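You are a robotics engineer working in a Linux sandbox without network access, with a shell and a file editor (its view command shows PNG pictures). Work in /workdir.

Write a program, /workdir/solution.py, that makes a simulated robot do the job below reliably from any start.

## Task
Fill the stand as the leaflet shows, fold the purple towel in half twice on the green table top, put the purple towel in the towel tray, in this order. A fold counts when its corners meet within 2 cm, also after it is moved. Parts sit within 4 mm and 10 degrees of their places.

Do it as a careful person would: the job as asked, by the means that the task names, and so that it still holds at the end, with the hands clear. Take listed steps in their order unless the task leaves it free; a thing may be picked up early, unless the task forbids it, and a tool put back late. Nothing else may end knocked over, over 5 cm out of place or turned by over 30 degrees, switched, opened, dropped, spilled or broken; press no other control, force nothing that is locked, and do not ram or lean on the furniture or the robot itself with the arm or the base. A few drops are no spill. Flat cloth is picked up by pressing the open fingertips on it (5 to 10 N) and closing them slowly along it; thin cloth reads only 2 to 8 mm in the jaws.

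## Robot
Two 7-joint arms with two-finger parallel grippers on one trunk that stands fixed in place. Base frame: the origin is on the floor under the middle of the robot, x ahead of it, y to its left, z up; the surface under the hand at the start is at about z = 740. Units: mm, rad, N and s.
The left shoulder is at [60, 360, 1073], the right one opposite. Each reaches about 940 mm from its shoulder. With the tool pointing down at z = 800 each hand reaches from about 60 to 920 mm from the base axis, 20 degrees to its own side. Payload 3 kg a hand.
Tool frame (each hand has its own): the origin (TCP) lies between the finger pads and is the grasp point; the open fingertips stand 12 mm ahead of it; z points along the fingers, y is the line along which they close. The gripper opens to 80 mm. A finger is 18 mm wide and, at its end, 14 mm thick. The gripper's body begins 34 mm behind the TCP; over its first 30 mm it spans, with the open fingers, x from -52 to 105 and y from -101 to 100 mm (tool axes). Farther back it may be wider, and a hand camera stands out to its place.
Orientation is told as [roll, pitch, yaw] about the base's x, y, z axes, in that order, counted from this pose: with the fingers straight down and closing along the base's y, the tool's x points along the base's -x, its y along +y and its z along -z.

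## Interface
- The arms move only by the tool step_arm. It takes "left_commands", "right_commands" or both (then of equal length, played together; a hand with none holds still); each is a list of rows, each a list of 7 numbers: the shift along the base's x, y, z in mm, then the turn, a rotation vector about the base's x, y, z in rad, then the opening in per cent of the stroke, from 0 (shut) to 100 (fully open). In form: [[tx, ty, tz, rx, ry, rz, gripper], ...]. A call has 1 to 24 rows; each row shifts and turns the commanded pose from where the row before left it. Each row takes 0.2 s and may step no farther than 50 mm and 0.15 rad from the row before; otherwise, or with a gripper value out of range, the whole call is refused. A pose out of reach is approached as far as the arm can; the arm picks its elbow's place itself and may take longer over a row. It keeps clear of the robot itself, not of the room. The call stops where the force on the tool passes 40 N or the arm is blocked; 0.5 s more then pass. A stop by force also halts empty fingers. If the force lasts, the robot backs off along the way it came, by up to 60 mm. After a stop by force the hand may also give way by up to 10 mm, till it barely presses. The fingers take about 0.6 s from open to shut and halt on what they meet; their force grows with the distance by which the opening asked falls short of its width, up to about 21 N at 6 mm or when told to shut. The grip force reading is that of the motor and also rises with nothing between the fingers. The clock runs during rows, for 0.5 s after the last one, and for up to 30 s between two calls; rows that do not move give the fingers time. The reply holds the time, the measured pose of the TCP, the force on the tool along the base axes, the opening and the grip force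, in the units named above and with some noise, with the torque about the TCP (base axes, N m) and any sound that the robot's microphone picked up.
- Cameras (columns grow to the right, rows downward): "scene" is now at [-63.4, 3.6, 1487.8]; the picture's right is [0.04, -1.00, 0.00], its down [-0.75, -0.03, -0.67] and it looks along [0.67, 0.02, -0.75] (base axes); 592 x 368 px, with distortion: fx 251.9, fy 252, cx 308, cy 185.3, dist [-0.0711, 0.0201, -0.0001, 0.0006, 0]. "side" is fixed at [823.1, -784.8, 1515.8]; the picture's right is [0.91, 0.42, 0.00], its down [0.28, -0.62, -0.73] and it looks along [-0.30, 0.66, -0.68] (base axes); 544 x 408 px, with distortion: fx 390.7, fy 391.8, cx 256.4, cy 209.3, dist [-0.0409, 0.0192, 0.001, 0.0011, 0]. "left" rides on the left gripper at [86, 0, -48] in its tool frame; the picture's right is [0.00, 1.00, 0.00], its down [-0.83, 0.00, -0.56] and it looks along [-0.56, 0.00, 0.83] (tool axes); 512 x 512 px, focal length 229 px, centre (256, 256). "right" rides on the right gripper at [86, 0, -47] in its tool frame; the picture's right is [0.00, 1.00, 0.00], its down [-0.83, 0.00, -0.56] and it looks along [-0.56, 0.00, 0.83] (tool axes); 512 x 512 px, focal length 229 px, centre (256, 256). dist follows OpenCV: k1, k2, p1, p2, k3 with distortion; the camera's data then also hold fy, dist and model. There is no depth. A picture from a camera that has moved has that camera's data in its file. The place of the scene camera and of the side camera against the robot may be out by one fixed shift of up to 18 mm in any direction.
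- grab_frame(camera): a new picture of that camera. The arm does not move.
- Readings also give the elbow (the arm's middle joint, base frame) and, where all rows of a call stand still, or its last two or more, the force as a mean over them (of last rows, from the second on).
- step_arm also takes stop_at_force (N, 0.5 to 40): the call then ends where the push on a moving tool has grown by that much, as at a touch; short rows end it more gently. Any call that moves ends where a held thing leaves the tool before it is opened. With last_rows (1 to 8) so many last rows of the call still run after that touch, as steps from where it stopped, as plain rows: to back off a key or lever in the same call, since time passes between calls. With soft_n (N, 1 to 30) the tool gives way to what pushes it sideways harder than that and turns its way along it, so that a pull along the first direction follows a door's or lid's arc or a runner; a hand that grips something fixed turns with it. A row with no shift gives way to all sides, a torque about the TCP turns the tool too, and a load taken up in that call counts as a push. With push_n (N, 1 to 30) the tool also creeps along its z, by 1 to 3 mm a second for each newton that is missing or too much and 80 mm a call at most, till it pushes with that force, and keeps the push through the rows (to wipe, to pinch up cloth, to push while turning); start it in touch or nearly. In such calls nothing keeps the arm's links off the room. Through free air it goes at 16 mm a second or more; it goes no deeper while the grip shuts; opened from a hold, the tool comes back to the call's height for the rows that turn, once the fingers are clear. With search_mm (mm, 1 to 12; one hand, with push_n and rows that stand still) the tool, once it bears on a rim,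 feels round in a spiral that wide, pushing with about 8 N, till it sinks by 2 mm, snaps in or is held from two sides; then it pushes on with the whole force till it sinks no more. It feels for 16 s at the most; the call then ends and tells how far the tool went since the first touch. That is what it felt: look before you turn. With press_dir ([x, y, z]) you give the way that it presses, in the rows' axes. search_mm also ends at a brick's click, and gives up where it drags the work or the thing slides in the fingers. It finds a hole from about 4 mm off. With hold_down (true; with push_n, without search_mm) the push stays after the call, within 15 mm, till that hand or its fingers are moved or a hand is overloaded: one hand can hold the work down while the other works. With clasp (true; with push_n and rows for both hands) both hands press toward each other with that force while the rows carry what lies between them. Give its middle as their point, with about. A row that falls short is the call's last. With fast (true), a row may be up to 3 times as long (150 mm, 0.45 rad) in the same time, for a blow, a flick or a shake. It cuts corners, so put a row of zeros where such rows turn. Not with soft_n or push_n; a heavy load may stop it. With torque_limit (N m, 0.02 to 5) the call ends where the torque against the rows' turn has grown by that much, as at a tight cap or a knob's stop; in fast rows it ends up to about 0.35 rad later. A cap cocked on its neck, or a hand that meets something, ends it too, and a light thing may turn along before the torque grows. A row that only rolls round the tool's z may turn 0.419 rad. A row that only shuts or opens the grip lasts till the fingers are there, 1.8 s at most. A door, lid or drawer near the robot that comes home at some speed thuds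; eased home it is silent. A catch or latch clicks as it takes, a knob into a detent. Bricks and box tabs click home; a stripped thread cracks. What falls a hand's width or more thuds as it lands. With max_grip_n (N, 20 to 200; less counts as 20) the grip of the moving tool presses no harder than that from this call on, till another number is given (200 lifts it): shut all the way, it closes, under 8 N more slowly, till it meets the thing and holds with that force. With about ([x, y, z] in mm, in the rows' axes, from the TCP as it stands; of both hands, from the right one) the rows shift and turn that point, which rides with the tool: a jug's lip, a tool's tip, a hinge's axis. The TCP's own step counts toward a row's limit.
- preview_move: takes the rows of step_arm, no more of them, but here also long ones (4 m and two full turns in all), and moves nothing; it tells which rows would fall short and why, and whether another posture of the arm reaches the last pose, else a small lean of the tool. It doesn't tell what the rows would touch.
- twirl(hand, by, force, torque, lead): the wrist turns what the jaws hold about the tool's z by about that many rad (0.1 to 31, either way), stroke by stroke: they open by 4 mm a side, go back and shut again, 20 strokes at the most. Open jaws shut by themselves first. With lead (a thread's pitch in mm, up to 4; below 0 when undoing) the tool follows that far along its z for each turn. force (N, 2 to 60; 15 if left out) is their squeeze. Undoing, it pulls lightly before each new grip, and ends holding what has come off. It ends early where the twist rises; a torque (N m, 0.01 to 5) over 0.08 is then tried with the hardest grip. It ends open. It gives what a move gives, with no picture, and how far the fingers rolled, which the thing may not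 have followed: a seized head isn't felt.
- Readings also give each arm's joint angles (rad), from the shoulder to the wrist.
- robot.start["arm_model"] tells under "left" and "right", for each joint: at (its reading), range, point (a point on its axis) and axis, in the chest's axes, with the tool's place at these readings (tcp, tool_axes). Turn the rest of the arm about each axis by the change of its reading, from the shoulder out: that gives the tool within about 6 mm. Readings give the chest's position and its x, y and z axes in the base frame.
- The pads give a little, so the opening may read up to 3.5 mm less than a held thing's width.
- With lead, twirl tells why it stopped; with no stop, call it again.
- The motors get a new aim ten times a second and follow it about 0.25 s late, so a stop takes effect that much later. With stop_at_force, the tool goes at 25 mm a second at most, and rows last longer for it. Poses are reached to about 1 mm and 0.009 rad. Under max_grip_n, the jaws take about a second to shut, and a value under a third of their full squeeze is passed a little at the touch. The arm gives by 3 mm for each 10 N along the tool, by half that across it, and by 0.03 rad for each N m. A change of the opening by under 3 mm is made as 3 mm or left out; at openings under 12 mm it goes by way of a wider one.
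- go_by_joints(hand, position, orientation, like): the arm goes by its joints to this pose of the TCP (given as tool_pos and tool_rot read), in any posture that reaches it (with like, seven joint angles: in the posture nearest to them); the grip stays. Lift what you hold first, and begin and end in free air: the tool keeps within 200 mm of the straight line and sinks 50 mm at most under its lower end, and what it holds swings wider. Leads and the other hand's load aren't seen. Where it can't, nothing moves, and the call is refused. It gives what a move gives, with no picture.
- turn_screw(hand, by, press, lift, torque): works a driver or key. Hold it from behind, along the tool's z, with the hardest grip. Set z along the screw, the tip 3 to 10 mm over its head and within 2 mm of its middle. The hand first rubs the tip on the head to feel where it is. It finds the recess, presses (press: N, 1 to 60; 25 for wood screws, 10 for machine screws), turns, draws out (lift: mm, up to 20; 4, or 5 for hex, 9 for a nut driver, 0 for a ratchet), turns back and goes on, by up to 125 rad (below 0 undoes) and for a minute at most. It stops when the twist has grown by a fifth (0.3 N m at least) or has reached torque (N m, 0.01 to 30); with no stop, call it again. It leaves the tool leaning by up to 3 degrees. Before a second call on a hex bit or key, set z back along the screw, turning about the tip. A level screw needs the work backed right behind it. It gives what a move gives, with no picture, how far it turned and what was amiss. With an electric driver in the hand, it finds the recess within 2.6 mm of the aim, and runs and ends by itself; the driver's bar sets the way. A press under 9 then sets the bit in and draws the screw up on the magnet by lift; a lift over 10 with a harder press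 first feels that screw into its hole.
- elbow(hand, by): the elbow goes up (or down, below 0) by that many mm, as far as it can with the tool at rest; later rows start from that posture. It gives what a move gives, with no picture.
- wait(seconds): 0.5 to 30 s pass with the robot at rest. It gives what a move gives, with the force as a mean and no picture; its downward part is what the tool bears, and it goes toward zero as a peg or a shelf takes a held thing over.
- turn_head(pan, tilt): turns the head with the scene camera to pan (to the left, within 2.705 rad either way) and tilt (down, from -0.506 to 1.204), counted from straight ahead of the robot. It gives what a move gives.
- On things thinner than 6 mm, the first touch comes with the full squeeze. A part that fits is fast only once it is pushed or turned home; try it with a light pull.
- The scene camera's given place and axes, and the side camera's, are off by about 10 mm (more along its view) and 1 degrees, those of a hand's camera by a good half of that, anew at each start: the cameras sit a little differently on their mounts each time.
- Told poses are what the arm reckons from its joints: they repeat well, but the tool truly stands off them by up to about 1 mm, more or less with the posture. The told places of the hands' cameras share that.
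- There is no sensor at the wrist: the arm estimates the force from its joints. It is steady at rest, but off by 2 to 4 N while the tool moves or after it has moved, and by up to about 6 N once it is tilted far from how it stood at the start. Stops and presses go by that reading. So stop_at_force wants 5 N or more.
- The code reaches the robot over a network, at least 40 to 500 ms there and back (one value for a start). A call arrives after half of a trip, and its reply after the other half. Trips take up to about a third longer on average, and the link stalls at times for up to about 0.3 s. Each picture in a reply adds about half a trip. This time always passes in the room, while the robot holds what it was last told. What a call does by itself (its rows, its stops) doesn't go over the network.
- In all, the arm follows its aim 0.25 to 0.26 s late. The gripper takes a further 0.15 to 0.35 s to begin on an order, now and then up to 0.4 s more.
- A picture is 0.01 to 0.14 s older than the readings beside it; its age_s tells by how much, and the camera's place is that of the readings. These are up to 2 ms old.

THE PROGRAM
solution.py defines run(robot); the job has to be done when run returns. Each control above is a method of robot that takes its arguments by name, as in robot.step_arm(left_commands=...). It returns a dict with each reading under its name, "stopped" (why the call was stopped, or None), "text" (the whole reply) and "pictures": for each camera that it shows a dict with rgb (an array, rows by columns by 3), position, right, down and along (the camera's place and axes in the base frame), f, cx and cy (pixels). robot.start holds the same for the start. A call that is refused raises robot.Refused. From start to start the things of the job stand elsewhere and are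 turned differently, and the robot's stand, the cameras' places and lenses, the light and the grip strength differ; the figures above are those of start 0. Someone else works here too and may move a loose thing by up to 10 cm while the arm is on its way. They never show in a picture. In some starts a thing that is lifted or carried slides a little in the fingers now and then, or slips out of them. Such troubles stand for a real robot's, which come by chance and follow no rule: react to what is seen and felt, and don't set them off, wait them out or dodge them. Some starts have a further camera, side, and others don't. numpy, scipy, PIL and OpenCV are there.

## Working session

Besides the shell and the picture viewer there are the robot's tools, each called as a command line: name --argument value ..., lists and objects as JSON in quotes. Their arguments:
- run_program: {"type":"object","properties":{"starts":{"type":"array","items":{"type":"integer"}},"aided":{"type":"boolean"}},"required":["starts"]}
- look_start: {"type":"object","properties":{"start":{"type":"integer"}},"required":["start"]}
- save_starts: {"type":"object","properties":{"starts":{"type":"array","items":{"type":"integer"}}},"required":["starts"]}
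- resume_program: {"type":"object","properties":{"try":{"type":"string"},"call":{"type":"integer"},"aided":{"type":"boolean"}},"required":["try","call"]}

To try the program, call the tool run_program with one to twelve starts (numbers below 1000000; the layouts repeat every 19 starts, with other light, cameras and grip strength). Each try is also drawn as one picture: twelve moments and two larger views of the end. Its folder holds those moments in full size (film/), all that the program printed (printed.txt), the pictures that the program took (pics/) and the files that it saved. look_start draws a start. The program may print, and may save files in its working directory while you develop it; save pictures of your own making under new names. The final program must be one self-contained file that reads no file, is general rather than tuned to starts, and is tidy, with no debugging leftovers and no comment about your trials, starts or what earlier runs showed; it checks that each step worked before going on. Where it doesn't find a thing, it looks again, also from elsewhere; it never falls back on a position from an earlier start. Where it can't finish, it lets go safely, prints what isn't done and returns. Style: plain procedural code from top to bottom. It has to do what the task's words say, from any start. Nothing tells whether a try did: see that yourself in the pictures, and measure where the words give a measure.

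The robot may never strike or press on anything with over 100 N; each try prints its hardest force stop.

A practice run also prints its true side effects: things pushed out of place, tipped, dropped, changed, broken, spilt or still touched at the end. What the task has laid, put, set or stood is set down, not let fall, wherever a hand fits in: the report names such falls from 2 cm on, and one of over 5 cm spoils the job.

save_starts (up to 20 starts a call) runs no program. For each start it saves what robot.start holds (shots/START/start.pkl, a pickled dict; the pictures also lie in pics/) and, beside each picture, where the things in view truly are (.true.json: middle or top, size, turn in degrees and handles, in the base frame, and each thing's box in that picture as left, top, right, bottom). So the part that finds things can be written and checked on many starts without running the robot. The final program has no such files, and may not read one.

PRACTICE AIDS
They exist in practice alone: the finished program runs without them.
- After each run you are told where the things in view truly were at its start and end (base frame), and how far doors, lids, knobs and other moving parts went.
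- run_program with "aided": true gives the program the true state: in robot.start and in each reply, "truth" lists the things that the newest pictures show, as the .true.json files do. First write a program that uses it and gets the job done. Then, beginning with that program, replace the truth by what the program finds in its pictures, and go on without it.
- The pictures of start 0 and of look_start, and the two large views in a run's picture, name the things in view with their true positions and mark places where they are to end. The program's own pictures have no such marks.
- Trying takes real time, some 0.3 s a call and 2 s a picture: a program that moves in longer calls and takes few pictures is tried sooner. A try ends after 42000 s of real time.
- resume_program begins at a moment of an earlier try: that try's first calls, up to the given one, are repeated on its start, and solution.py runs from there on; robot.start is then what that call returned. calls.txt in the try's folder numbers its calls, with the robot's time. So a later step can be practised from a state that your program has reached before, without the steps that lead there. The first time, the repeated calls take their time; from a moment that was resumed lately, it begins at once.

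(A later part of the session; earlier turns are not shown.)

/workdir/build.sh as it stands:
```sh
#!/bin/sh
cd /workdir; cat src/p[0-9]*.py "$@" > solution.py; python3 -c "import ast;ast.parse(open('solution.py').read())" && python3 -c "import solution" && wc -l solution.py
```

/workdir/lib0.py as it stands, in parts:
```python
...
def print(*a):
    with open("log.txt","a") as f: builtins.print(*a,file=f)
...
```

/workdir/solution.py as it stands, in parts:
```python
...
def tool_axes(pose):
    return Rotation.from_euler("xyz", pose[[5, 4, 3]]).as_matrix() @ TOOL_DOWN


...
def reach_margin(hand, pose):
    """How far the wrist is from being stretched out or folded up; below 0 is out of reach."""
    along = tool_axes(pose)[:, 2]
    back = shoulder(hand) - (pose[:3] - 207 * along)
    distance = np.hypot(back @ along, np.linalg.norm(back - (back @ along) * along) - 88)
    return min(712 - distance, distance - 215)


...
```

```bash
cd /workdir && cat src/dev.py src/state.py; cat ev.py fe.py full.py lg.sh; ls runs | tail -20
```

```text
# ======== dev tail
import os as _os, time as _time, pickle as _pickle, traceback as _tb, functools as _ft
np.set_printoptions(precision=2, suppress=True, linewidth=200)
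_D = dict(t0=_time.time(), t=0.0, pics=[], truth={}, depth=0, n=0)
_TRY, _START = (int(v) for v in _os.path.basename(_os.getcwd()).split('_start')) if '_start' in _os.getcwd() else (0, 0)
def log(*a):
    with open("log.txt", "a") as f: print(f"[{_D['n']}] {_D['t']:.0f}/{_time.time()-_D['t0']:.0f}", "  " * _D['depth'], *a, file=f)
def _truth(r):
    for x in r.get('truth') or []:
        if 'centre' in x or x['name'] not in _D['truth']: _D['truth'][x['name']] = x
class _Proxy:
    def __init__(s, r): s._r = r; s.start = r.start; s.Refused = r.Refused; _truth(r.start); _D['t'] = r.start['t']
    def __getattr__(s, name):
        def call(**k):
            _D['n'] += 1
            if _D['t'] > globals().get('_CAP', 1e9): raise RuntimeError('time cap')
            try: r = getattr(s._r, name)(**k)
            except s._r.Refused as e:
                log('REFUSED', name, str(e)[:200]); raise
            _truth(r); _D['t'] = r.get('t', _D['t'])
            if name == 'grab_frame':
                _D['pics'].append(dict(hand=k['camera'], pic=r['pictures'][k['camera']], truth=r.get('truth'), n=_D['n'], gap=_D.get('gap', {}).get(k['camera'], 80),
                                       reply={a:b for a,b in _D['bot'].reply.items() if a not in ('pictures','truth','arm_model')}, mount=_D['bot'].mount_error.get(k['camera']) if 'bot' in _D else None))
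                log('pic', len(_D['pics']) - 1, k['camera'])
            elif name == 'preview_move':
                if 'short' in r['text']: log('preview', r['text'][:220])
            else:
                _D['gap'] = {h: r[h + '_finger_gap'] for h in HANDS}
                hs = [h for h in HANDS if h + '_commands' in k or k.get('hand') == h]
                extra = {a: b for a, b in k.items() if 'commands' not in a and name == 'step_arm'}
                log('.', name if name != 'step_arm' else len(k[hs[0] + '_commands']), extra or '', *[f"{h[0]} {r[h+'_tool_pos']} {np.array(r[h+'_tool_rot'])[::-1]} F{r[h+'_contact_force']} g{r[h+'_finger_gap']}" for h in hs], ('STOP ' + r['stopped'][:150]) if r.get('stopped') else '',
                    *['NOTE ' + l[:260] for l in r['text'].split('\n') if l and not r.get('stopped') and not l.startswith(('t:', 'left_', 'right_', 'chest', 'head', 'left joints', 'right joints'))])
            return r
        return call
def _short(v):
    if isinstance(v, SimpleNamespace):
        if hasattr(v, 'name'): return v.name
        if hasattr(v, 'robot') or hasattr(v, 'parts') or hasattr(v, 'rgb') or hasattr(v, 'points') or hasattr(v, 'cloth'): return ''
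        return '{' + ' '.join(f'{a}={_short(b)}' for a, b in vars(v).items()) + '}'
    if isinstance(v, np.ndarray): return str(v) if v.size <= 12 else f'<{v.shape}>'
    if isinstance(v, (list, tuple)): return '(' + ' '.join(_short(x) for x in v[:6]) + ')'
    if isinstance(v, dict): return '{' + ' '.join(f'{a}:{_short(b)}' for a, b in v.items()) + '}'
    if isinstance(v, float): return f'{v:.2f}'
    return str(v)
def _trace(*names):
    for name in names:
        if name not in globals(): continue
        def wrap(f, name=name):
            def g(*a, **k):
                log('>', name, *[_short(x) for x in a]); _D['depth'] += 1
                try: r = f(*a, **k)
                finally: _D['depth'] -= 1
                log('<', name, _short(r)); return r
            return g
        globals()[name] = wrap(globals()[name])
def _result(*names):
    for name in names:
        if name not in globals(): continue
        def wrap(f, name=name):
            def g(*a, **k):
                t = _time.process_time(); r = f(*a, **k); log('=', name, _short(r), f'{_time.process_time()-t:.1f}s'); return r
            return g
        globals()[name] = wrap(globals()[name])
_NAMES = {'stand': 'guest stand', 'tray': 'towel tray', 'beaker': 'guest beaker', 'shampoo': 'small shampoo bottle', 'bath foam': 'small bath foam bottle', 'lotion': 'small lotion bottle', 'soap': 'guest soap'}
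def _check(name, things):
    f = globals()[name]
    def g(*a, **k):
        r = f(*a, **k)
        for th in things(*a):
            t = _D['truth'].get(_NAMES.get(th.name))
            if t and th.place is not None: log('   err', th.name, th.place[:2] - t['centre'][:2], round(float(np.degrees(near_angle(th.place[2] - np.radians(t['yaw']), 0, np.pi))), 1), 'z', t['foot_top_z'], 'tilt', t['tilt'])
        return r
    globals()[name] = g
_check('look_round', lambda b, s: [s.stand, s.tray, *s.parts]); _check('inspect_part', lambda b, s, p, *a: [p]); _check('measure_stand', lambda b, s, p: [s.stand])
def _towel():
    t = _D['truth'].get('purple towel')
    if t: log('   TOWEL', [[int(v) for v in c] for c in t['own_corners']], 'open', t['lies_open'], 'top', t['top_z'])
_shape = towel_shape
def towel_shape(*a, **k):
    r = _shape(*a, **k); _towel()
    if r:
        log('   seen', round(r.area), [(c.tip.round().astype(int).tolist(), round(float(c.angle), 1), round(float(c.flaw), 1)) for c in r.corners])
        log('   rect', r.place, r.size, round(float(raggedness(r)), 1))
    return r
_trace('spread_towel', 'pinch', 'take_hold', 'lay_between_hands', 'take_corner', 'take_trailing_tip', 'lay_by_edge', 'lay_by_diagonal', 'trail', 'release', 'fold_lengthwise', 'fold_crosswise', 'carry_to_tray', 'lay_layers', 'give_up_hold')
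_result('folds_shown', 'lies_in_tray', 'sits_in_stand', 'choose_mat', 'plan_edges', 'edge_share', 'note_place')
_trace('look_round', 'seat_part', 'pick_part', 'insert_part', 'set_down', 'inspect_part', 'find_mouth', 'found_on_stand')
_result('find', 'fit_edges', 'calibrate', 'choose_move', 'find_table')
_begin = begin
def begin(robot):
    bot, scene = _begin(robot); _D['bot'], _D['scene'] = bot, scene; return bot, scene
_run = run
def run(robot):
    try: (globals().get('dev_run') or _run)(_Proxy(robot))
    except Exception as e: log(_tb.format_exc()); print(repr(e) if 'time cap' in str(e) else _tb.format_exc()[-600:])
    finally:
        log('mount', _D['bot'].mount_error if 'bot' in _D else '')
        _pickle.dump(_D['pics'], open('pics.pkl', 'wb'))

_STATE = {
    50: dict(mount={'left': [-4.44, -0.64, 2.94, 3.73, 0.82, -5.92], 'right': [4.15, 2.61, -8.47, 3.32, 3.02, -0.21]}, stand=[561.0, 299.0, -1.3788101090755203], tray=[561.0, -456.0, -1.53588974175501], leaflet=[836.0584806061668, 100.3503516834401, -0.03490658503988664], top=[715.0, -150.0]),
    45: dict(mount={'left': [-0.81, -0.2, 7.53, 5.92, 2.69, -2.3], 'right': [-2.34, 2.57, 3.79, 2.05, -8.8, 19.6]}, stand=[486.0, 325.0, -3.0892327760299634], tray=[498.0, -409.0, -1.2042771838760873], leaflet=[730.0, 183.0, 0.0], top=[615.0, -100.0]),
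    39: dict(mount={'left': [1.22, -0.47, -7.66, -1.05, -2.53, -2.02], 'right': [3.88, -1.68, -9.45, -0.7, -7.01, -4.3]}, stand=[527.0, 441.0, -1.9896753472735358], tray=[429.0, -271.0, -1.9722220547535925], leaflet=[709.3653089831924, 346.6330486962248, 0.08726646259971638], top=[565.0, 0.0]),
}
def restore(robot):
    bot, scene = begin(robot); S = _STATE[_START]
    bot.mount_error = {h: np.array(v) for h, v in S['mount'].items()}
    bot.opening = {h: (0.0 if finger_gap(bot, h) < 25 else finger_gap(bot, h)) for h in HANDS}
    scene.stand.place, scene.tray.place, scene.leaflet.place = (np.array(S[k], float) for k in ('stand', 'tray', 'leaflet'))
    c = np.array(S['top']); scene.table = np.array([c - [360, 690], c + [360, 690]])
    for p in scene.parts: p.place, p.seated, p.lift = seat_of(scene, p), True, 6.
    return bot, scene
# ev.py run starts : compact towel events
import sys,re
run=sys.argv[1]
for i in sys.argv[2].split(','):
    print('==',i); on=False; line=''; pic=None; tow=''; pics=[]
    for l in open(f'runs/{run}_start{i}/log.txt'):
        m=re.match(r'\[(\d+)\] (\d+)/\d+\s+(.*)',l)
        if not m: continue
        n,t,s=m.groups(); s=re.sub(r'\s+',' ',s)
        if s.startswith('> spread_towel'): on=True
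        if s.startswith('pic'): pics.append(int(s.split()[1]))
        if not on: continue
        if s.startswith('TOWEL'): tow=s
        if s.startswith('rect'):
            v=re.findall(r'-?\d+\.?\d*',s)
            line+=f"\n {t}s [{n}] p{pics[-1]} open {tow.split('open')[1].split()[0] if tow else '?'} {float(v[3]):.0f}x{float(v[4]):.0f} r{float(v[5]):.0f}:"
        elif s.startswith('= plan_edges'): line+=' E'+str(re.findall(r'worth=(-?[\d.]+)',s)[:3]).replace("'",'')
        elif s.startswith('> pinch'): line+=' P'+''.join(h[0] for h in re.findall(r'(left|right):',s))
        elif s.startswith('< take_hold'): line+='+' if 'True' in s else '-'
        elif s.startswith('> trail'): line+=' trail'
        elif s.startswith('> take_corner'): line+=' corner'
        elif s.startswith('< take_trailing_tip'): line+=' tip'+('+' if 'True' in s else '-')
        elif s.startswith('> lay_between'): line+=' LAY'+s.split()[-2]
        elif s.startswith('> fold_l'): line+=' FOLD1'
        elif s.startswith('> fold_c'): line+=' FOLD2'
        elif s.startswith('> carry'): line+=' CARRY'
        elif s.startswith('= note_place'): line+=' MOVED'
        elif s.startswith('preview'): line+=' pv'
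        elif 'STOP' in s:
            w=s.split('STOP')[1]; line+=' !'+('left' if 'left the tool' in w else 'touch' if 'as asked' in w or 'grown' in w or 'stop_at' in w else re.sub(r'stopped in row \d+ ','',w)[:45])
    print(line)
# fe.py run starts : true corners round the folds, in the frame of the seen rectangle
import sys,re,numpy as np
from scipy.spatial.distance import pdist
run=sys.argv[1]
for i in sys.argv[2].split(','):
    stage=None; C=None; hang=[]; pose=''
    for l in open(f'runs/{run}_start{i}/log.txt'):
        m=re.match(r'\[(\d+)\] (\d+)/\d+\s+(.*)',l)
        if not m: continue
        n,t,s=m.groups(); s=re.sub(r'\s+',' ',s)
        if re.match('> (fold_l|fold_c|carry)',s): stage=s.split()[1][:6]; hang=[]; gaps=[]; n0=n; stops=''
        if stage and s.startswith('. '):
            g=re.findall(r' g([\d.]+)',s); gaps+=['/'.join(g)] if g and float(g[-1])<25 else []
            if 'left the tool' in s: stops+=' LEFT'
        if s.startswith('TOWEL'):
            C=np.array(eval(s[6:s.index(']]')+2]),float); hang.append(C)
        if s.startswith('rect') and stage:
            v=[float(x) for x in re.findall(r'-?\d+\.?\d*(?:e[-+]\d+)?',s)]; a=v[2]; R=np.array([[np.cos(a),-np.sin(a)],[np.sin(a),np.cos(a)]])
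            L=(C[:,:2]-v[:2])@R; o=np.argsort(-C[:,2],kind='stable')
            if stage=='fold_l':
                out=''
                for sg in (-1,1):
                    k=[j for j in o if L[j,1]*sg>0]
                    out+=f" {k} d={(np.abs(L[k[0]])-np.abs(L[k[-1]])).round().astype(int).tolist()}" if k else ' ?'
            else:
                A=L*np.sign(L.mean(axis=0)); out=f" order {o.tolist()} along {A[o,1].round().astype(int).tolist()} across {A[o,0].round().astype(int).tolist()} z {(C[o,2]-740).astype(int).tolist()} MAX {pdist(C[:,:2]).max():.0f}"
            print(f"{i} [{n0}] {stage} {v[3]:.0f}x{v[4]:.0f} r{v[5]:.0f} g{gaps[0] if gaps else ''}>{gaps[-1] if gaps else ''}{stops}".replace('np.int64',''),out.replace('np.int64','').replace('(','').replace(')',''))
            stage=None
# full.py run:start:idx,.. [cols] [size]: whole pictures
from off import *
ims=[]
for a in sys.argv[1].split():
    run,i,sel=a.split(':'); P=runpics(int(i),run)
    for k in sel.split(','):
        im=np.clip(P[int(k)]['pic']['rgb'][20:440,46:466]*1.35,0,255).astype(np.uint8).copy()
        s=int(sys.argv[3]) if len(sys.argv)>3 else 320; im=cv2.resize(im,(s,s),interpolation=cv2.INTER_AREA)
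        cv2.putText(im,f"{run}:{i}:{k} {P[int(k)]['hand'][0]}",(4,14),0,.5,(255,255,255)); ims.append(im)
tile(ims,int(sys.argv[2]) if len(sys.argv)>2 else 4,'v/a.png')
#!/bin/sh
# lg.sh run start pattern-from [n]
f=runs/$1_start$2/log.txt
awk -v p="$3" 'index($0,p){on=1} on' $f | sed -e 's/  */ /g' -e 's/stopped in row \([0-9]*\) ([a-z ]*): /r\1 /' -e "s/'//g" | cut -c1-${5:-170} | head -${4:-60}
038_start50
039_start50
040_start50
041_start50
042_start50
043_start50
044_start50
045_start50
047_start100
047_start101
047_start102
047_start104
047_start105
047_start106
047_start107
047_start108
047_start112
047_start113
047_start115
047_start117
```

```bash
cd /workdir && ls runs/047_start106 runs/047_start106/film | head -50; grep -n "STOP" runs/047_start106/log.txt | grep -v "as asked" | sed -e 's/  */ /g' | cut -c1-330 | head -30; grep -n "err \|find_table\|= find" runs/047_start106/log.txt | head -20 | cut -c1-200
```

```text
runs/047_start106:
calls.txt
film
film.png
log.txt
pics
pics.pkl
printed.txt
solution.py

runs/047_start106/film:
00_0s.png
01_50s.png
02_86s.png
03_130s.png
04_185s.png
05_259s.png
06_364s.png
07_512s.png
08_713s.png
09_841s.png
10_987s.png
11_1126s.png
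786:[335] 709/3982 . 4 l [756.7, 117.1, 898.8] [-1.31 0.28 0.39] F[-1.4, -3.5, 0.9] g4.3 r [879.5, -263.8, 898.9] [ 1.84 0.28 -0.4 ] F[0.2, -1.7, -1.9] g4.0 STOP stopped in row 3 (right hand): the force on the tool passed its limit at 293 N (the readings are from after the stop); the commanded pose is now the m
790:[336] 710/3987 . 6 l [757.2, 121.3, 899.5] [-1.29 0.28 0.39] F[0.4, -0.5, 1.0] g4.3 r [879.1, -262.8, 897.6] [ 1.84 0.28 -0.39] F[-6.9, -2.0, 3.0] g4.0 STOP stopped in row 2 (right hand): the force on the tool passed its limit at 41 N (the readings are from after the stop); the commanded pose is now the me
793:[338] 713/4013 . 4 l [756.2, 119.3, 891.6] [-1.3 0.25 0.36] F[-1.0, -0.7, 0.9] g15.3 r [878.3, -263.5, 887.5] [ 1.84 0.25 -0.38] F[0.1, -0.1, -0.4] g4.2 STOP stopped in row 1 (right hand): the force on the tool passed its limit at 54 N (the readings are from after the stop); the commanded pose is now the me
794:[339] 714/4026 . 1 l [756.2, 119.3, 891.6] [-1.3 0.25 0.36] F[-0.5, -1.5, 0.2] g50.2 r [878.3, -263.7, 887.8] [ 1.84 0.25 -0.38] F[1.9, -1.8, -0.7] g38.5 STOP stopped in row 1 (right hand): the force on the tool passed its limit at 40 N (the readings are from after the stop); the commanded pose is now the me
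977:[421] 915/5373 . 5 l [753.2, 121.4, 897.1] [-1.29 0.28 0.39] F[-3.9, -1.1, 0.5] g4.6 r [886.3, -271.2, 903.4] [ 1.85 0.28 -0.48] F[0.7, -1.7, 0.1] g4.6 STOP stopped in row 4 (right hand): the force on the tool passed its limit at 313 N (the readings are from after the stop); the commanded pose is now the m
981:[422] 916/5381 . 7 l [754.5, 124.3, 896.4] [-1.29 0.28 0.39] F[1.2, -2.2, 1.4] g4.6 r [885.8, -267.2, 901.3] [ 1.85 0.27 -0.51] F[-2.9, 13.7, 6.3] g4.6 STOP stopped in row 1 (right hand): the force on the tool passed its limit at 176 N (the readings are from after the stop); the commanded pose is now the m
982:[423] 917/5385 . 24 {'stop_at_force': 7} l [753.8, 123.6, 896.9] [-1.29 0.28 0.39] F[0.1, 1.3, -0.1] g4.6 r [885.0, -268.6, 897.7] [ 1.86 0.27 -0.47] F[0.3, -0.5, 0.4] g4.6 STOP stopped in row 1 (right hand): the force on the tool passed its limit at 130 N (the readings are from after the stop); the commanded pose is now the
1016:[437] 943/5431 . 24 r [883.8, -269.5, 897.2] [2.58 0.43 0. ] F[1.2, -1.0, -1.0] g42.0 STOP stopped in row 24 (right hand): the force on the tool passed its limit at 70 N (the readings are from after the stop); the commanded pose is now the m
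1017:[438] 944/5433 . 7 r [894.9, -277.8, 888.2] [ 2.7 0.56 -0.1 ] F[0.8, -4.6, 1.5] g42.0 STOP stopped in row 5 (right hand): the force on the tool passed its limit at 107 N (the readings are from after the stop); the commanded pose is now the m
1025:[442] 949/5440 . 6 r [889.2, -269.2, 895.6] [ 2.78 0.5 -0.05] F[-3.9, -0.9, 0.2] g30.4 STOP stopped in row 3 (right hand): the force on the tool passed its limit at 136 N (the readings are from after the stop); the commanded pose is now the m
1026:[443] 950/5441 . 5 r [891.6, -269.2, 894.0] [ 2.77 0.53 -0.06] F[-0.4, 0.7, -0.9] g30.4 STOP stopped in row 3 (right hand): the force on the tool passed its limit at 89 N (the readings are from after the stop); the commanded pose is now the me
1030:[445] 952/5444 . 6 r [892.5, -268.4, 911.7] [ 2.77 0.53 -0.07] F[-0.2, -1.4, 0.4] g30.9 STOP stopped in row 3 (right hand): the force on the tool passed its limit at 62 N (the readings are from after the stop); the commanded pose is now the me
1031:[446] 953/5446 . 6 r [891.7, -267.5, 904.7] [ 2.78 0.53 -0.06] F[1.4, 0.6, 0.2] g30.8 STOP stopped in row 3 (right hand): the force on the tool passed its limit at 64 N (the readings are from after the stop); the commanded pose is now the me
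1035:[448] 956/5451 . 8 r [882.8, -253.6, 864.7] [ 2.35 0.44 -0.01] F[1.1, -0.4, 1.4] g57.6 STOP stopped in row 7 (right hand): the force on the tool passed its limit at 79 N (the readings are from after the stop); the commanded pose is now the me
1036:[449] 958/5452 . 5 r [884.3, -255.0, 862.0] [ 2.35 0.46 -0.02] F[-7.0, -2.0, -1.1] g57.6 STOP stopped in row 4 (right hand): the force on the tool passed its limit at 72 N (the readings are from after the stop); the commanded pose is now the me
1057:[455] 973/5477 . 24 r [883.4, -268.1, 897.7] [2.6 0.43 0. ] F[0.8, -0.8, 1.4] g41.5 STOP stopped in row 24 (right hand): the force on the tool passed its limit at 50 N (the readings are from after the stop); the commanded pose is now the m
1058:[456] 975/5480 . 7 r [892.6, -276.3, 890.6] [ 2.69 0.54 -0.08] F[1.0, -4.3, 0.7] g41.5 STOP stopped in row 4 (right hand): the force on the tool passed its limit at 54 N (the readings are from after the stop); the commanded pose is now the me
1066:[460] 980/5488 . 6 r [886.6, -268.5, 906.6] [ 2.77 0.48 -0.04] F[1.1, -0.6, 1.6] g30.0 STOP stopped in row 3 (right hand): the force on the tool passed its limit at 40 N (the readings are from after the stop); the commanded pose is now the me
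1067:[461] 981/5490 . 5 r [890.9, -268.7, 905.0] [ 2.78 0.52 -0.06] F[1.4, -1.4, 1.1] g30.0 STOP stopped in row 3 (right hand): the force on the tool passed its limit at 57 N (the readings are from after the stop); the commanded pose is now the me
1071:[463] 983/5496 . 5 r [891.8, -266.6, 913.6] [ 2.78 0.53 -0.06] F[-21.0, -2.6, 4.0] g49.0 STOP stopped in row 3 (right hand): the force on the tool passed its limit at 74 N (the readings are from after the stop); the commanded pose is now the me
1072:[464] 984/5500 . 6 r [892.1, -265.1, 908.3] [ 2.78 0.53 -0.07] F[0.1, 1.3, -0.2] g45.0 STOP stopped in row 3 (right hand): the force on the tool passed its limit at 72 N (the readings are from after the stop); the commanded pose is now the me
1077:[467] 989/5527 . 7 {'stop_at_force': 7, 'max_grip_n': 200} r [883.2, -253.6, 765.8] [ 2.36 0.44 -0.01] F[-1.3, -1.0, 2.6] g58.0 STOP stopped in row 6 (right hand): the force on the tool passed its limit at 40 N (the readings are from after the stop); the commanded pose is now the me
8:[6] 5/14    = find_table [[ 196.   -688.  ]
10:[6] 5/17    = find ([ 471.36 -244.12   -1.53] 0.99) 2.3s
11:[6] 5/27    = find ([527.5  492.56   2.12] 0.99) 3.8s
12:[6] 5/29    = find ([665.13 346.52   0.  ] 0.95) 0.7s
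32:[25] 35/97    = find ([526.38 490.39   2.13] 1.00) 0.0s
33:[25] 35/97    = find ([521.75 487.69   2.13] 1.00) 0.0s
34:[25] 35/97    = find ([530.52 492.31   2.14] 1.00) 0.0s
35:[25] 35/97    = find ([526.57 493.42   2.13] 0.91) 0.0s
36:[25] 35/97    = find ([532.98 493.83   2.14] 0.94) 0.0s
38:[25] 35/97    = find ([524.56 490.22   2.13] 1.00) 0.0s
39:[25] 35/97    = find ([522.28 489.25   2.13] 1.00) 0.0s
40:[25] 35/97    = find ([526.94 492.56   2.13] 1.00) 0.0s
41:[25] 35/97    = find ([535.5  497.06  -1.01] 0.93) 0.0s
42:[25] 35/97    = find ([526.97 492.83   2.14] 0.94) 0.0s
44:[25] 35/97    = find ([525.02 489.73   2.15] 1.00) 0.0s
45:[25] 35/97    = find ([525.25 484.11   2.15] 1.00) 0.0s
46:[25] 35/97    = find ([525.05 495.21   2.14] 1.00) 0.0s
47:[25] 35/97    = find ([532.97 483.16   2.16] 0.90) 0.0s
48:[25] 35/97    = find ([522.8  498.7    2.13] 0.94) 0.0s
50:[25] 35/97    = find ([524.74 488.05   2.14] 1.00) 0.0s
```

```bash
cd /workdir && awk '/^\[32[0-9]\]|^\[33[0-9]\]|^\[34[0-4]\]/' runs/047_start106/log.txt | sed -e 's/  */ /g' | cut -c1-300
```

```text
[320] 668/3694 . 14 l [282.3, 308.1, 1027.3] [-1.57 0.28 -0. ] F[1.9, -1.2, -0.7] g3.3 r [234.1, -78.9, 1026.5] [1.57 0.28 0. ] F[0.2, -0.5, 1.3] g4.2 
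[321] 670/3711 . 8 {'stop_at_force': 6} l [293.1, 314.9, 1027.4] [-1.57 0.27 0. ] F[0.4, -1.3, -0.9] g3.3 r [235.0, -86.7, 1027.1] [1.57 0.27 0. ] F[-0.6, 0.7, 1.6] g4.2 
[322] 675/3772 . 22 l [561.8, 323.2, 784.9] [-1.57 0.28 0.5 ] F[-0.2, 1.4, 2.1] g3.0 r [561.4, -83.0, 785.1] [ 1.57 0.28 -0.5 ] F[0.6, 0.6, 1.2] g4.0 
[322] 675/3772 > release (left right) [1. 0.]
[323] 677/3782 . 4 l [578.9, 322.8, 785.2] [-1.56 0.28 0.51] F[-2.9, -1.7, 3.2] g49.8 r [578.3, -82.9, 785.1] [ 1.57 0.28 -0.51] F[-2.1, 1.1, -0.3] g50.1 
[324] 679/3787 . 6 l [566.0, 316.6, 874.6] [-1.56 0.28 0.5 ] F[-0.9, 0.6, 0.0] g49.8 r [566.9, -76.8, 874.4] [ 1.57 0.28 -0.51] F[0.2, 0.7, 0.0] g50.1 
[324] 679/3787 < release None
[324] 679/3787 < lay_between_hands None
[324] 679/3787 < lay_by_edge None
[324] 679/3787 > give_up_hold 
[324] 679/3787 < give_up_hold None
[325] 682/3795 . 16 l [528.3, 289.8, 1110.5] [-0. 0.3 0. ] F[1.4, -0.2, -0.4] g79.8 r [526.8, -50.5, 1110.5] [-0. 0.3 -0. ] F[1.6, 0.1, 0.1] g80.0 
[326] 682/3796 pic 58 left
[327] 682/3797 pic 59 right
[327] 682/3798 TOWEL [[621, -101, 743], [349, -97, 757], [354, 355, 743], [630, 338, 743]] open 0.98 top 757.0
[327] 682/3798 seen 121256 [([348, -99], 1.7, 0.4), ([618, -98], 1.6, 0.5), ([624, 338], 1.6, 0.2), ([356, 352], 1.6, 0.2)]
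[327] 682/3798 rect [478.62 123.22 -0.02] [270.39 447.9 ] 9.4
[327] 682/3798 < spread_towel 
[327] 682/3798 > fold_lengthwise 
[327] 682/3799 = choose_mat [ 723. -144. 0.35] 1.5s
[328] 682/3805 > pinch {left:[492.8 323.91 755. -1.94 0.28 0. ] right:[484.74 -79.09 755. 1.2 0.28 0. ]} 48.00
[329] 689/3819 . 20 l [493.7, 323.5, 779.7] [-1.95 0.29 -0.01] F[0.1, -0.6, 0.8] g47.9 r [485.5, -79.2, 779.8] [1.2 0.28 0. ] F[0.0, 1.4, 1.3] g48.0 
[330] 692/3835 . 7 {'stop_at_force': 7, 'max_grip_n': 200} l [492.9, 323.5, 758.2] [-1.95 0.28 -0. ] F[1.5, -1.2, 2.9] g47.9 r [485.5, -79.1, 758.4] [1.2 0.28 0. ] F[1.6, -0.9, 2.5] g48.0 STOP stopped in row 7 (left hand): the force on the tool changed by as much as was asked; the commanded pose now
[331] 693/3851 . 5 {'push_n': 8} l [492.9, 324.0, 757.7] [-1.95 0.28 -0. ] F[0.0, -2.5, 8.1] g47.9 r [485.2, -79.2, 757.4] [ 1.2 0.28 -0. ] F[2.3, 0.0, 8.3] g48.0 
[332] 702/3924 . 12 {'push_n': 8} l [492.9, 324.2, 757.5] [-1.94 0.28 0. ] F[-1.1, -0.4, 8.6] g4.5 r [485.0, -79.4, 757.4] [ 1.2 0.28 -0.01] F[2.3, 1.2, 8.1] g4.5 
[333] 703/3930 . 1 l [492.9, 324.2, 757.5] [-1.94 0.28 0. ] F[-0.9, -0.4, 8.6] g4.5 r [485.0, -79.4, 757.4] [ 1.2 0.28 -0.01] F[2.3, 1.1, 8.0] g4.5 
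[333] 703/3930 < pinch None
[333] 703/3930 > lay_layers {left:<(5, 6)> right:<(5, 6)>} 42.00 25
[334] 708/3975 . 24 l [743.9, 131.0, 899.3] [-1.33 0.28 0.38] F[-1.3, -0.5, -0.1] g4.3 r [860.3, -253.1, 899.5] [ 1.8 0.28 -0.38] F[1.3, -0.1, 1.0] g4.2 
[335] 709/3982 . 4 l [756.7, 117.1, 898.8] [-1.31 0.28 0.39] F[-1.4, -3.5, 0.9] g4.3 r [879.5, -263.8, 898.9] [ 1.84 0.28 -0.4 ] F[0.2, -1.7, -1.9] g4.0 STOP stopped in row 3 (right hand): the force on the tool passed its limit at 293 N (the readings are from after the stop); the commanded pose is n
[335] 709/3982 < lay_layers False
[335] 709/3982 < fold_lengthwise True
[335] 709/3982 > give_up_hold 
[336] 710/3987 . 6 l [757.2, 121.3, 899.5] [-1.29 0.28 0.39] F[0.4, -0.5, 1.0] g4.3 r [879.1, -262.8, 897.6] [ 1.84 0.28 -0.39] F[-6.9, -2.0, 3.0] g4.0 STOP stopped in row 2 (right hand): the force on the tool passed its limit at 41 N (the readings are from after the stop); the commanded pose is now
[337] 712/3997 . 24 {'stop_at_force': 7} l [756.4, 118.1, 892.4] [-1.3 0.25 0.37] F[2.6, -3.4, 0.1] g4.3 r [877.2, -264.1, 888.5] [ 1.84 0.25 -0.37] F[-16.5, -5.9, 0.7] g4.0 STOP stopped in row 4 (right hand): the force on the tool changed by as much as was asked; the commanded pose now lies on the 
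[337] 712/3997 > release (left right)
[338] 713/4013 . 4 l [756.2, 119.3, 891.6] [-1.3 0.25 0.36] F[-1.0, -0.7, 0.9] g15.3 r [878.3, -263.5, 887.5] [ 1.84 0.25 -0.38] F[0.1, -0.1, -0.4] g4.2 STOP stopped in row 1 (right hand): the force on the tool passed its limit at 54 N (the readings are from after the stop); the commanded pose is no
[339] 714/4026 . 1 l [756.2, 119.3, 891.6] [-1.3 0.25 0.36] F[-0.5, -1.5, 0.2] g50.2 r [878.3, -263.7, 887.8] [ 1.84 0.25 -0.38] F[1.9, -1.8, -0.7] g38.5 STOP stopped in row 1 (right hand): the force on the tool passed its limit at 40 N (the readings are from after the stop); the commanded pose is n
[340] 715/4030 . 1 l [749.0, 111.3, 914.2] [-1.3 0.25 0.36] F[-0.9, -1.5, 1.5] g50.2 r [867.7, -259.8, 910.6] [ 1.84 0.25 -0.38] F[0.9, -1.1, 0.9] g50.2 NOTE stops so far: 4, the hardest at 293 N
[340] 715/4030 < release None
[340] 715/4030 < give_up_hold None
[341] 718/4037 . 13 l [539.2, 292.4, 1109.9] [0. 0.3 0. ] F[2.9, -0.6, -0.3] g80.0 NOTE stops so far: 4, the hardest at 293 N
[342] 723/4047 . 17 l [539.5, 294.2, 1109.7] [-0. 0.3 0. ] F[1.9, -0.5, -0.1] g80.0 r [537.8, -47.2, 1109.9] [-0.01 0.3 -0. ] F[-0.1, -0.4, -1.7] g80.0 NOTE stops so far: 4, the hardest at 293 N
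[343] 723/4048 pic 60 left
[344] 723/4050 pic 61 right
[344] 723/4050 TOWEL [[919, -266, 743], [884, -284, 743], [737, 135, 747], [749, 143, 746]] open 0.36 top 787.0
[344] 723/4050 seen 29740 [([801, -180], 2.2, 2.0), ([919, -188], 1.0, 2.0), ([816, 88], 1.4, 1.2), ([752, 145], 0.5, 3.6), ([725, 113], 2.1, 4.0)]
[344] 723/4050 rect [794.21 -40.96 0.38] [ 98.46 330.23] 38.6
```

```bash
cd /workdir && sed -n 8,9p runs/047_start106/log.txt; ls runs/047_start106/pics | head -5; python3 - <<'E'
from PIL import Image
import glob
a=Image.open('runs/047_start106/film/08_713s.png'); print(a.size)
b=Image.open('runs/047_start106/film/10_987s.png')
w=Image.new('RGB',(a.width*2,a.height)); w.paste(a,(0,0)); w.paste(b,(a.width,0)); w.save('v/a.png')
E
ls shots/106/pics shots/11/pics 2>/dev/null | head -30
```

```text
[6] 5/14    = find_table [[ 196.   -688.  ]
 [ 927.66  704.  ]] 0.0s
000_left.json
000_left.png
000_right.json
000_right.png
000_scene.json
(640, 400)
shots/106/pics:
000_left.json
000_left.png
000_left.true.json
000_right.json
000_right.png
000_right.true.json
000_scene.json
000_scene.png
000_scene.true.json
000_side.json
000_side.png
000_side.true.json

shots/11/pics:
000_left.json
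000_left.png
000_left.true.json
000_right.json
000_right.png
000_right.true.json
000_scene.json
000_scene.png
000_scene.true.json
000_side.json
000_side.png
000_side.true.json
```

View /workdir/v/a.png

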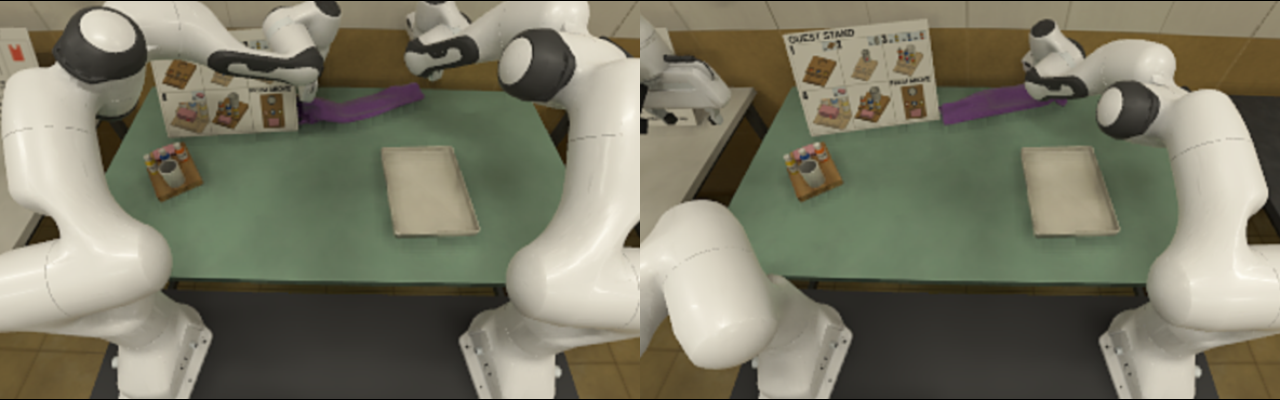

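```bash
cd /workdir && cat off.py t8.py && ./build.sh && python3 - <<'E'
from solution import *
boxes = np.array([[(-9, 0, -6), (9, 37, 12)], [(-26, -103, -110), (26, 103, -34)], [(-54, -19, -100), (110, 19, -42)],[(-46, -98, -156), (46, 98, -100)], [(-70, -70, -280), (70, 70, -150)]])
for p in ([879.5,-263.8,898.9,1.84,.28,-.4],[886.3,-271.2,903.4,1.85,.28,-.48],[883.8,-269.5,897.2,2.58,.43,0],[894.9,-277.8,888.2,2.7,.56,-.1],[882.8,-253.6,864.7,2.35,.44,0],[883.2,-253.6,765.8,2.36,.44,0],[891.7,-267.5,904.7,2.78,.53,-.06]):
    p=np.array(p); R=tool_axes(p)
    print([round(max((np.array(c)@R.T+p[:3])[0] for c in product(*b.T))) for b in boxes], round(reach_margin('right',p)))
E
```

```text
import sys,time,glob
exec(''.join(open(f).read() for f in sorted(glob.glob('/workdir/src/p[0-9]*.py'))))
from dv import things,runpics,tile,pickle
np.set_printoptions(precision=1,suppress=True,linewidth=170)
NAMES={'beaker':'guest beaker','shampoo':'small shampoo bottle','bath foam':'small bath foam bottle','lotion':'small lotion bottle','soap':'guest soap'}
def new():
    return begin(SimpleNamespace(start={'left_finger_gap':80,'right_finger_gap':80}))
def views_of(bot,P):
    V=[]
    for v in P:
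        h=v['hand']
        if 'reply' in v: bot.reply=v['reply']
        else:
            p=v['pic']; r,d,a=(np.array(p[k]) for k in ('right','down','along')); A=np.c_[-.83*d-.56*a,r,-.56*d+.83*a]
            bot.reply={h+'_finger_gap':v.get('gap',80),h+'_tool_pos':p['position']-A@CAMERA_IN_TOOL,h+'_tool_rot':Rotation.from_matrix(A@TOOL_DOWN).as_euler('xyz'),h+'_joint angles':[0]*7}
        if v.get('mount') is not None: bot.mount_error[v['hand']]=v['mount']
        V.append(read_picture(bot,v['hand'],v['pic']))
    return V
def labelimg(v):
    C={GREEN:(60,110,60),WHITE:(255,255,255),WOOD:(140,90,40),PINK:(255,150,170),PURPLE:(140,0,200),ORANGE:(255,70,0),YELLOW:(255,255,0),BLUE:(0,60,255),GREY:(90,90,90)}
    im=np.zeros(v.colour.shape+(3,),np.uint8)
    for k,c in C.items(): im[v.colour==k]=c
    return im
def tplace(t): return np.r_[t['centre'][:2],np.radians(t['yaw'])]
def true_scene(i):
    bot,scene=new(); T=things(i); c=np.array(T['green table top']['top'][:2])
    scene.table=np.array([c-[360,690],c+[360,690]]); scene.stand.place=tplace(T['guest stand'])
    scene.tray.place=tplace(T['towel tray']) if 'towel tray' in T and 'centre' in T['towel tray'] else np.array([600,-450,-1.57])
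    if 'guest stand leaflet' in T:
        p=tplace(T['guest stand leaflet']); p[2]+=np.pi/2; p[:2]-=96*heading(p[2]); scene.leaflet.place=p
    else: scene.leaflet.place=np.array([scene.stand.place[0]+150,scene.stand.place[1]-100,0])
    for p in scene.parts: p.place=tplace(T[NAMES[p.name]])
    return bot,scene
exec(open("off.py").read())
can_follow=lambda *a: True
got={}
def pinch(bot,picks,gap,*a): got['picks']=picks
def lay_layers(bot,scene,ways,*a): got['ways']=ways; return True
def finger_gap(*a): return 12
def travel(*a,**k): pass
def release(*a,**k): pass
def park(*a): pass
def look(*a): pass
def follow_furnishings(*a): pass
def tool_pose(bot,h): return got['picks'][h]
def holding(bot): return ['right']
def move(*a,**k): return True
def take_hold(*a): return False
def take_corner(*a): return None
_cm=choose_mat
def choose_mat(scene,w,a,b,k):
    t=time.time()
    try: m=_cm(scene,w,a,b,k)
    except Unfinished: out.append('NOROOM'); raise
    got['mat']=m; P=obstacles(scene)[:,:2]; L=turned(P-m[:2],-m[2]); ln=(a+b)/2+(b-a)*L[:,0]/w
    out.append(f"({m[0]:.0f} {m[1]:.0f} {np.degrees(m[2]):.0f}) room {np.maximum(np.abs(L[:,0])-w/2,np.abs(L[:,1])-ln/2).min():.0f} {time.time()-t:.1f}s"); return m
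def rect(place,size):
    c=np.array([(-1,-1),(1,-1),(1,1),(-1,1),(-1,-1)])*np.array(size)/2
    o=even_outline(placed(np.vstack([np.linspace(a,b,200) for a,b in zip(c,c[1:])]),place))
    return SimpleNamespace(place=np.array(place),size=np.array(size,float),outline=o,corners=[])
for i in range(19):
    bot,scene=true_scene(i); out=[f'{i} front {scene.table[0,0]:.0f}']
    for p in scene.parts: p.place,p.seated,p.lift=seat_of(scene,p),True,6.
    for f in (lambda: lay_by_diagonal(bot,scene,rect((500,0,0),(100,100))),*(lambda l=l: lay_by_edge(bot,scene,SimpleNamespace(lead=l,poses=0,inward=0)) for l in (-1,1))):
        try: f()
        except Unfinished: pass
    try:
      if fold_lengthwise(bot,scene,rect(got['mat'],(274,457))):
        w=got['ways']; m=got['mat']; f=way_forward(w); out.append(f"{scene.flipper[0]} f1 {f[0]:.0f} r{abs(w['left'][0,5]):.1f}")
        if fold_crosswise(bot,scene,rect(m,STRIP)):
            if carry_to_tray(bot,scene,rect(np.r_[m[:2]+114*loose_sides(scene,rect(m,STRIP))[1],m[2]],PACKET)):
                w=got['ways']['right']; out.append(f"fwd {way_forward(got['ways'])[0]:.0f} reach {reach_margin('right',got['picks']['right']):.0f} yaws {got['picks']['right'][3]:.1f} {w[0,3]:.1f}")
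            else: out.append('NO CARRY')
        else: out.append('NO F2')
      else: out.append('NO F1')
    except Unfinished: pass
    print(*out,sep=' | ')
1719 solution.py
[887, 960, 905, 931, 891] 53
[895, 960, 909, 927, 885] 59
[895, 947, 964, 936, 922] 32
[908, 936, 964, 915, 897] 51
[892, 962, 954, 952, 932] 17
[893, 962, 955, 952, 932] 5
[905, 929, 966, 911, 897] 50
```

```bash
cd /workdir && python3 - <<'E'
from PIL import Image
import os
ims=[]
for i in (0,1,2,3,4,5,7,10,11,12,14,17):
    f=f'shots/{i}/pics/000_side.png'
    if not os.path.exists(f): f=f'shots/{i}/pics/000_scene.png'
    ims.append(Image.open(f).convert('RGB').resize((400,300)))
w=Image.new('RGB',(1600,900))
for k,im in enumerate(ims): w.paste(im,(400*(k%4),300*(k//4)))
w.save('v/a.png')
E
```

```text
(no output)
```

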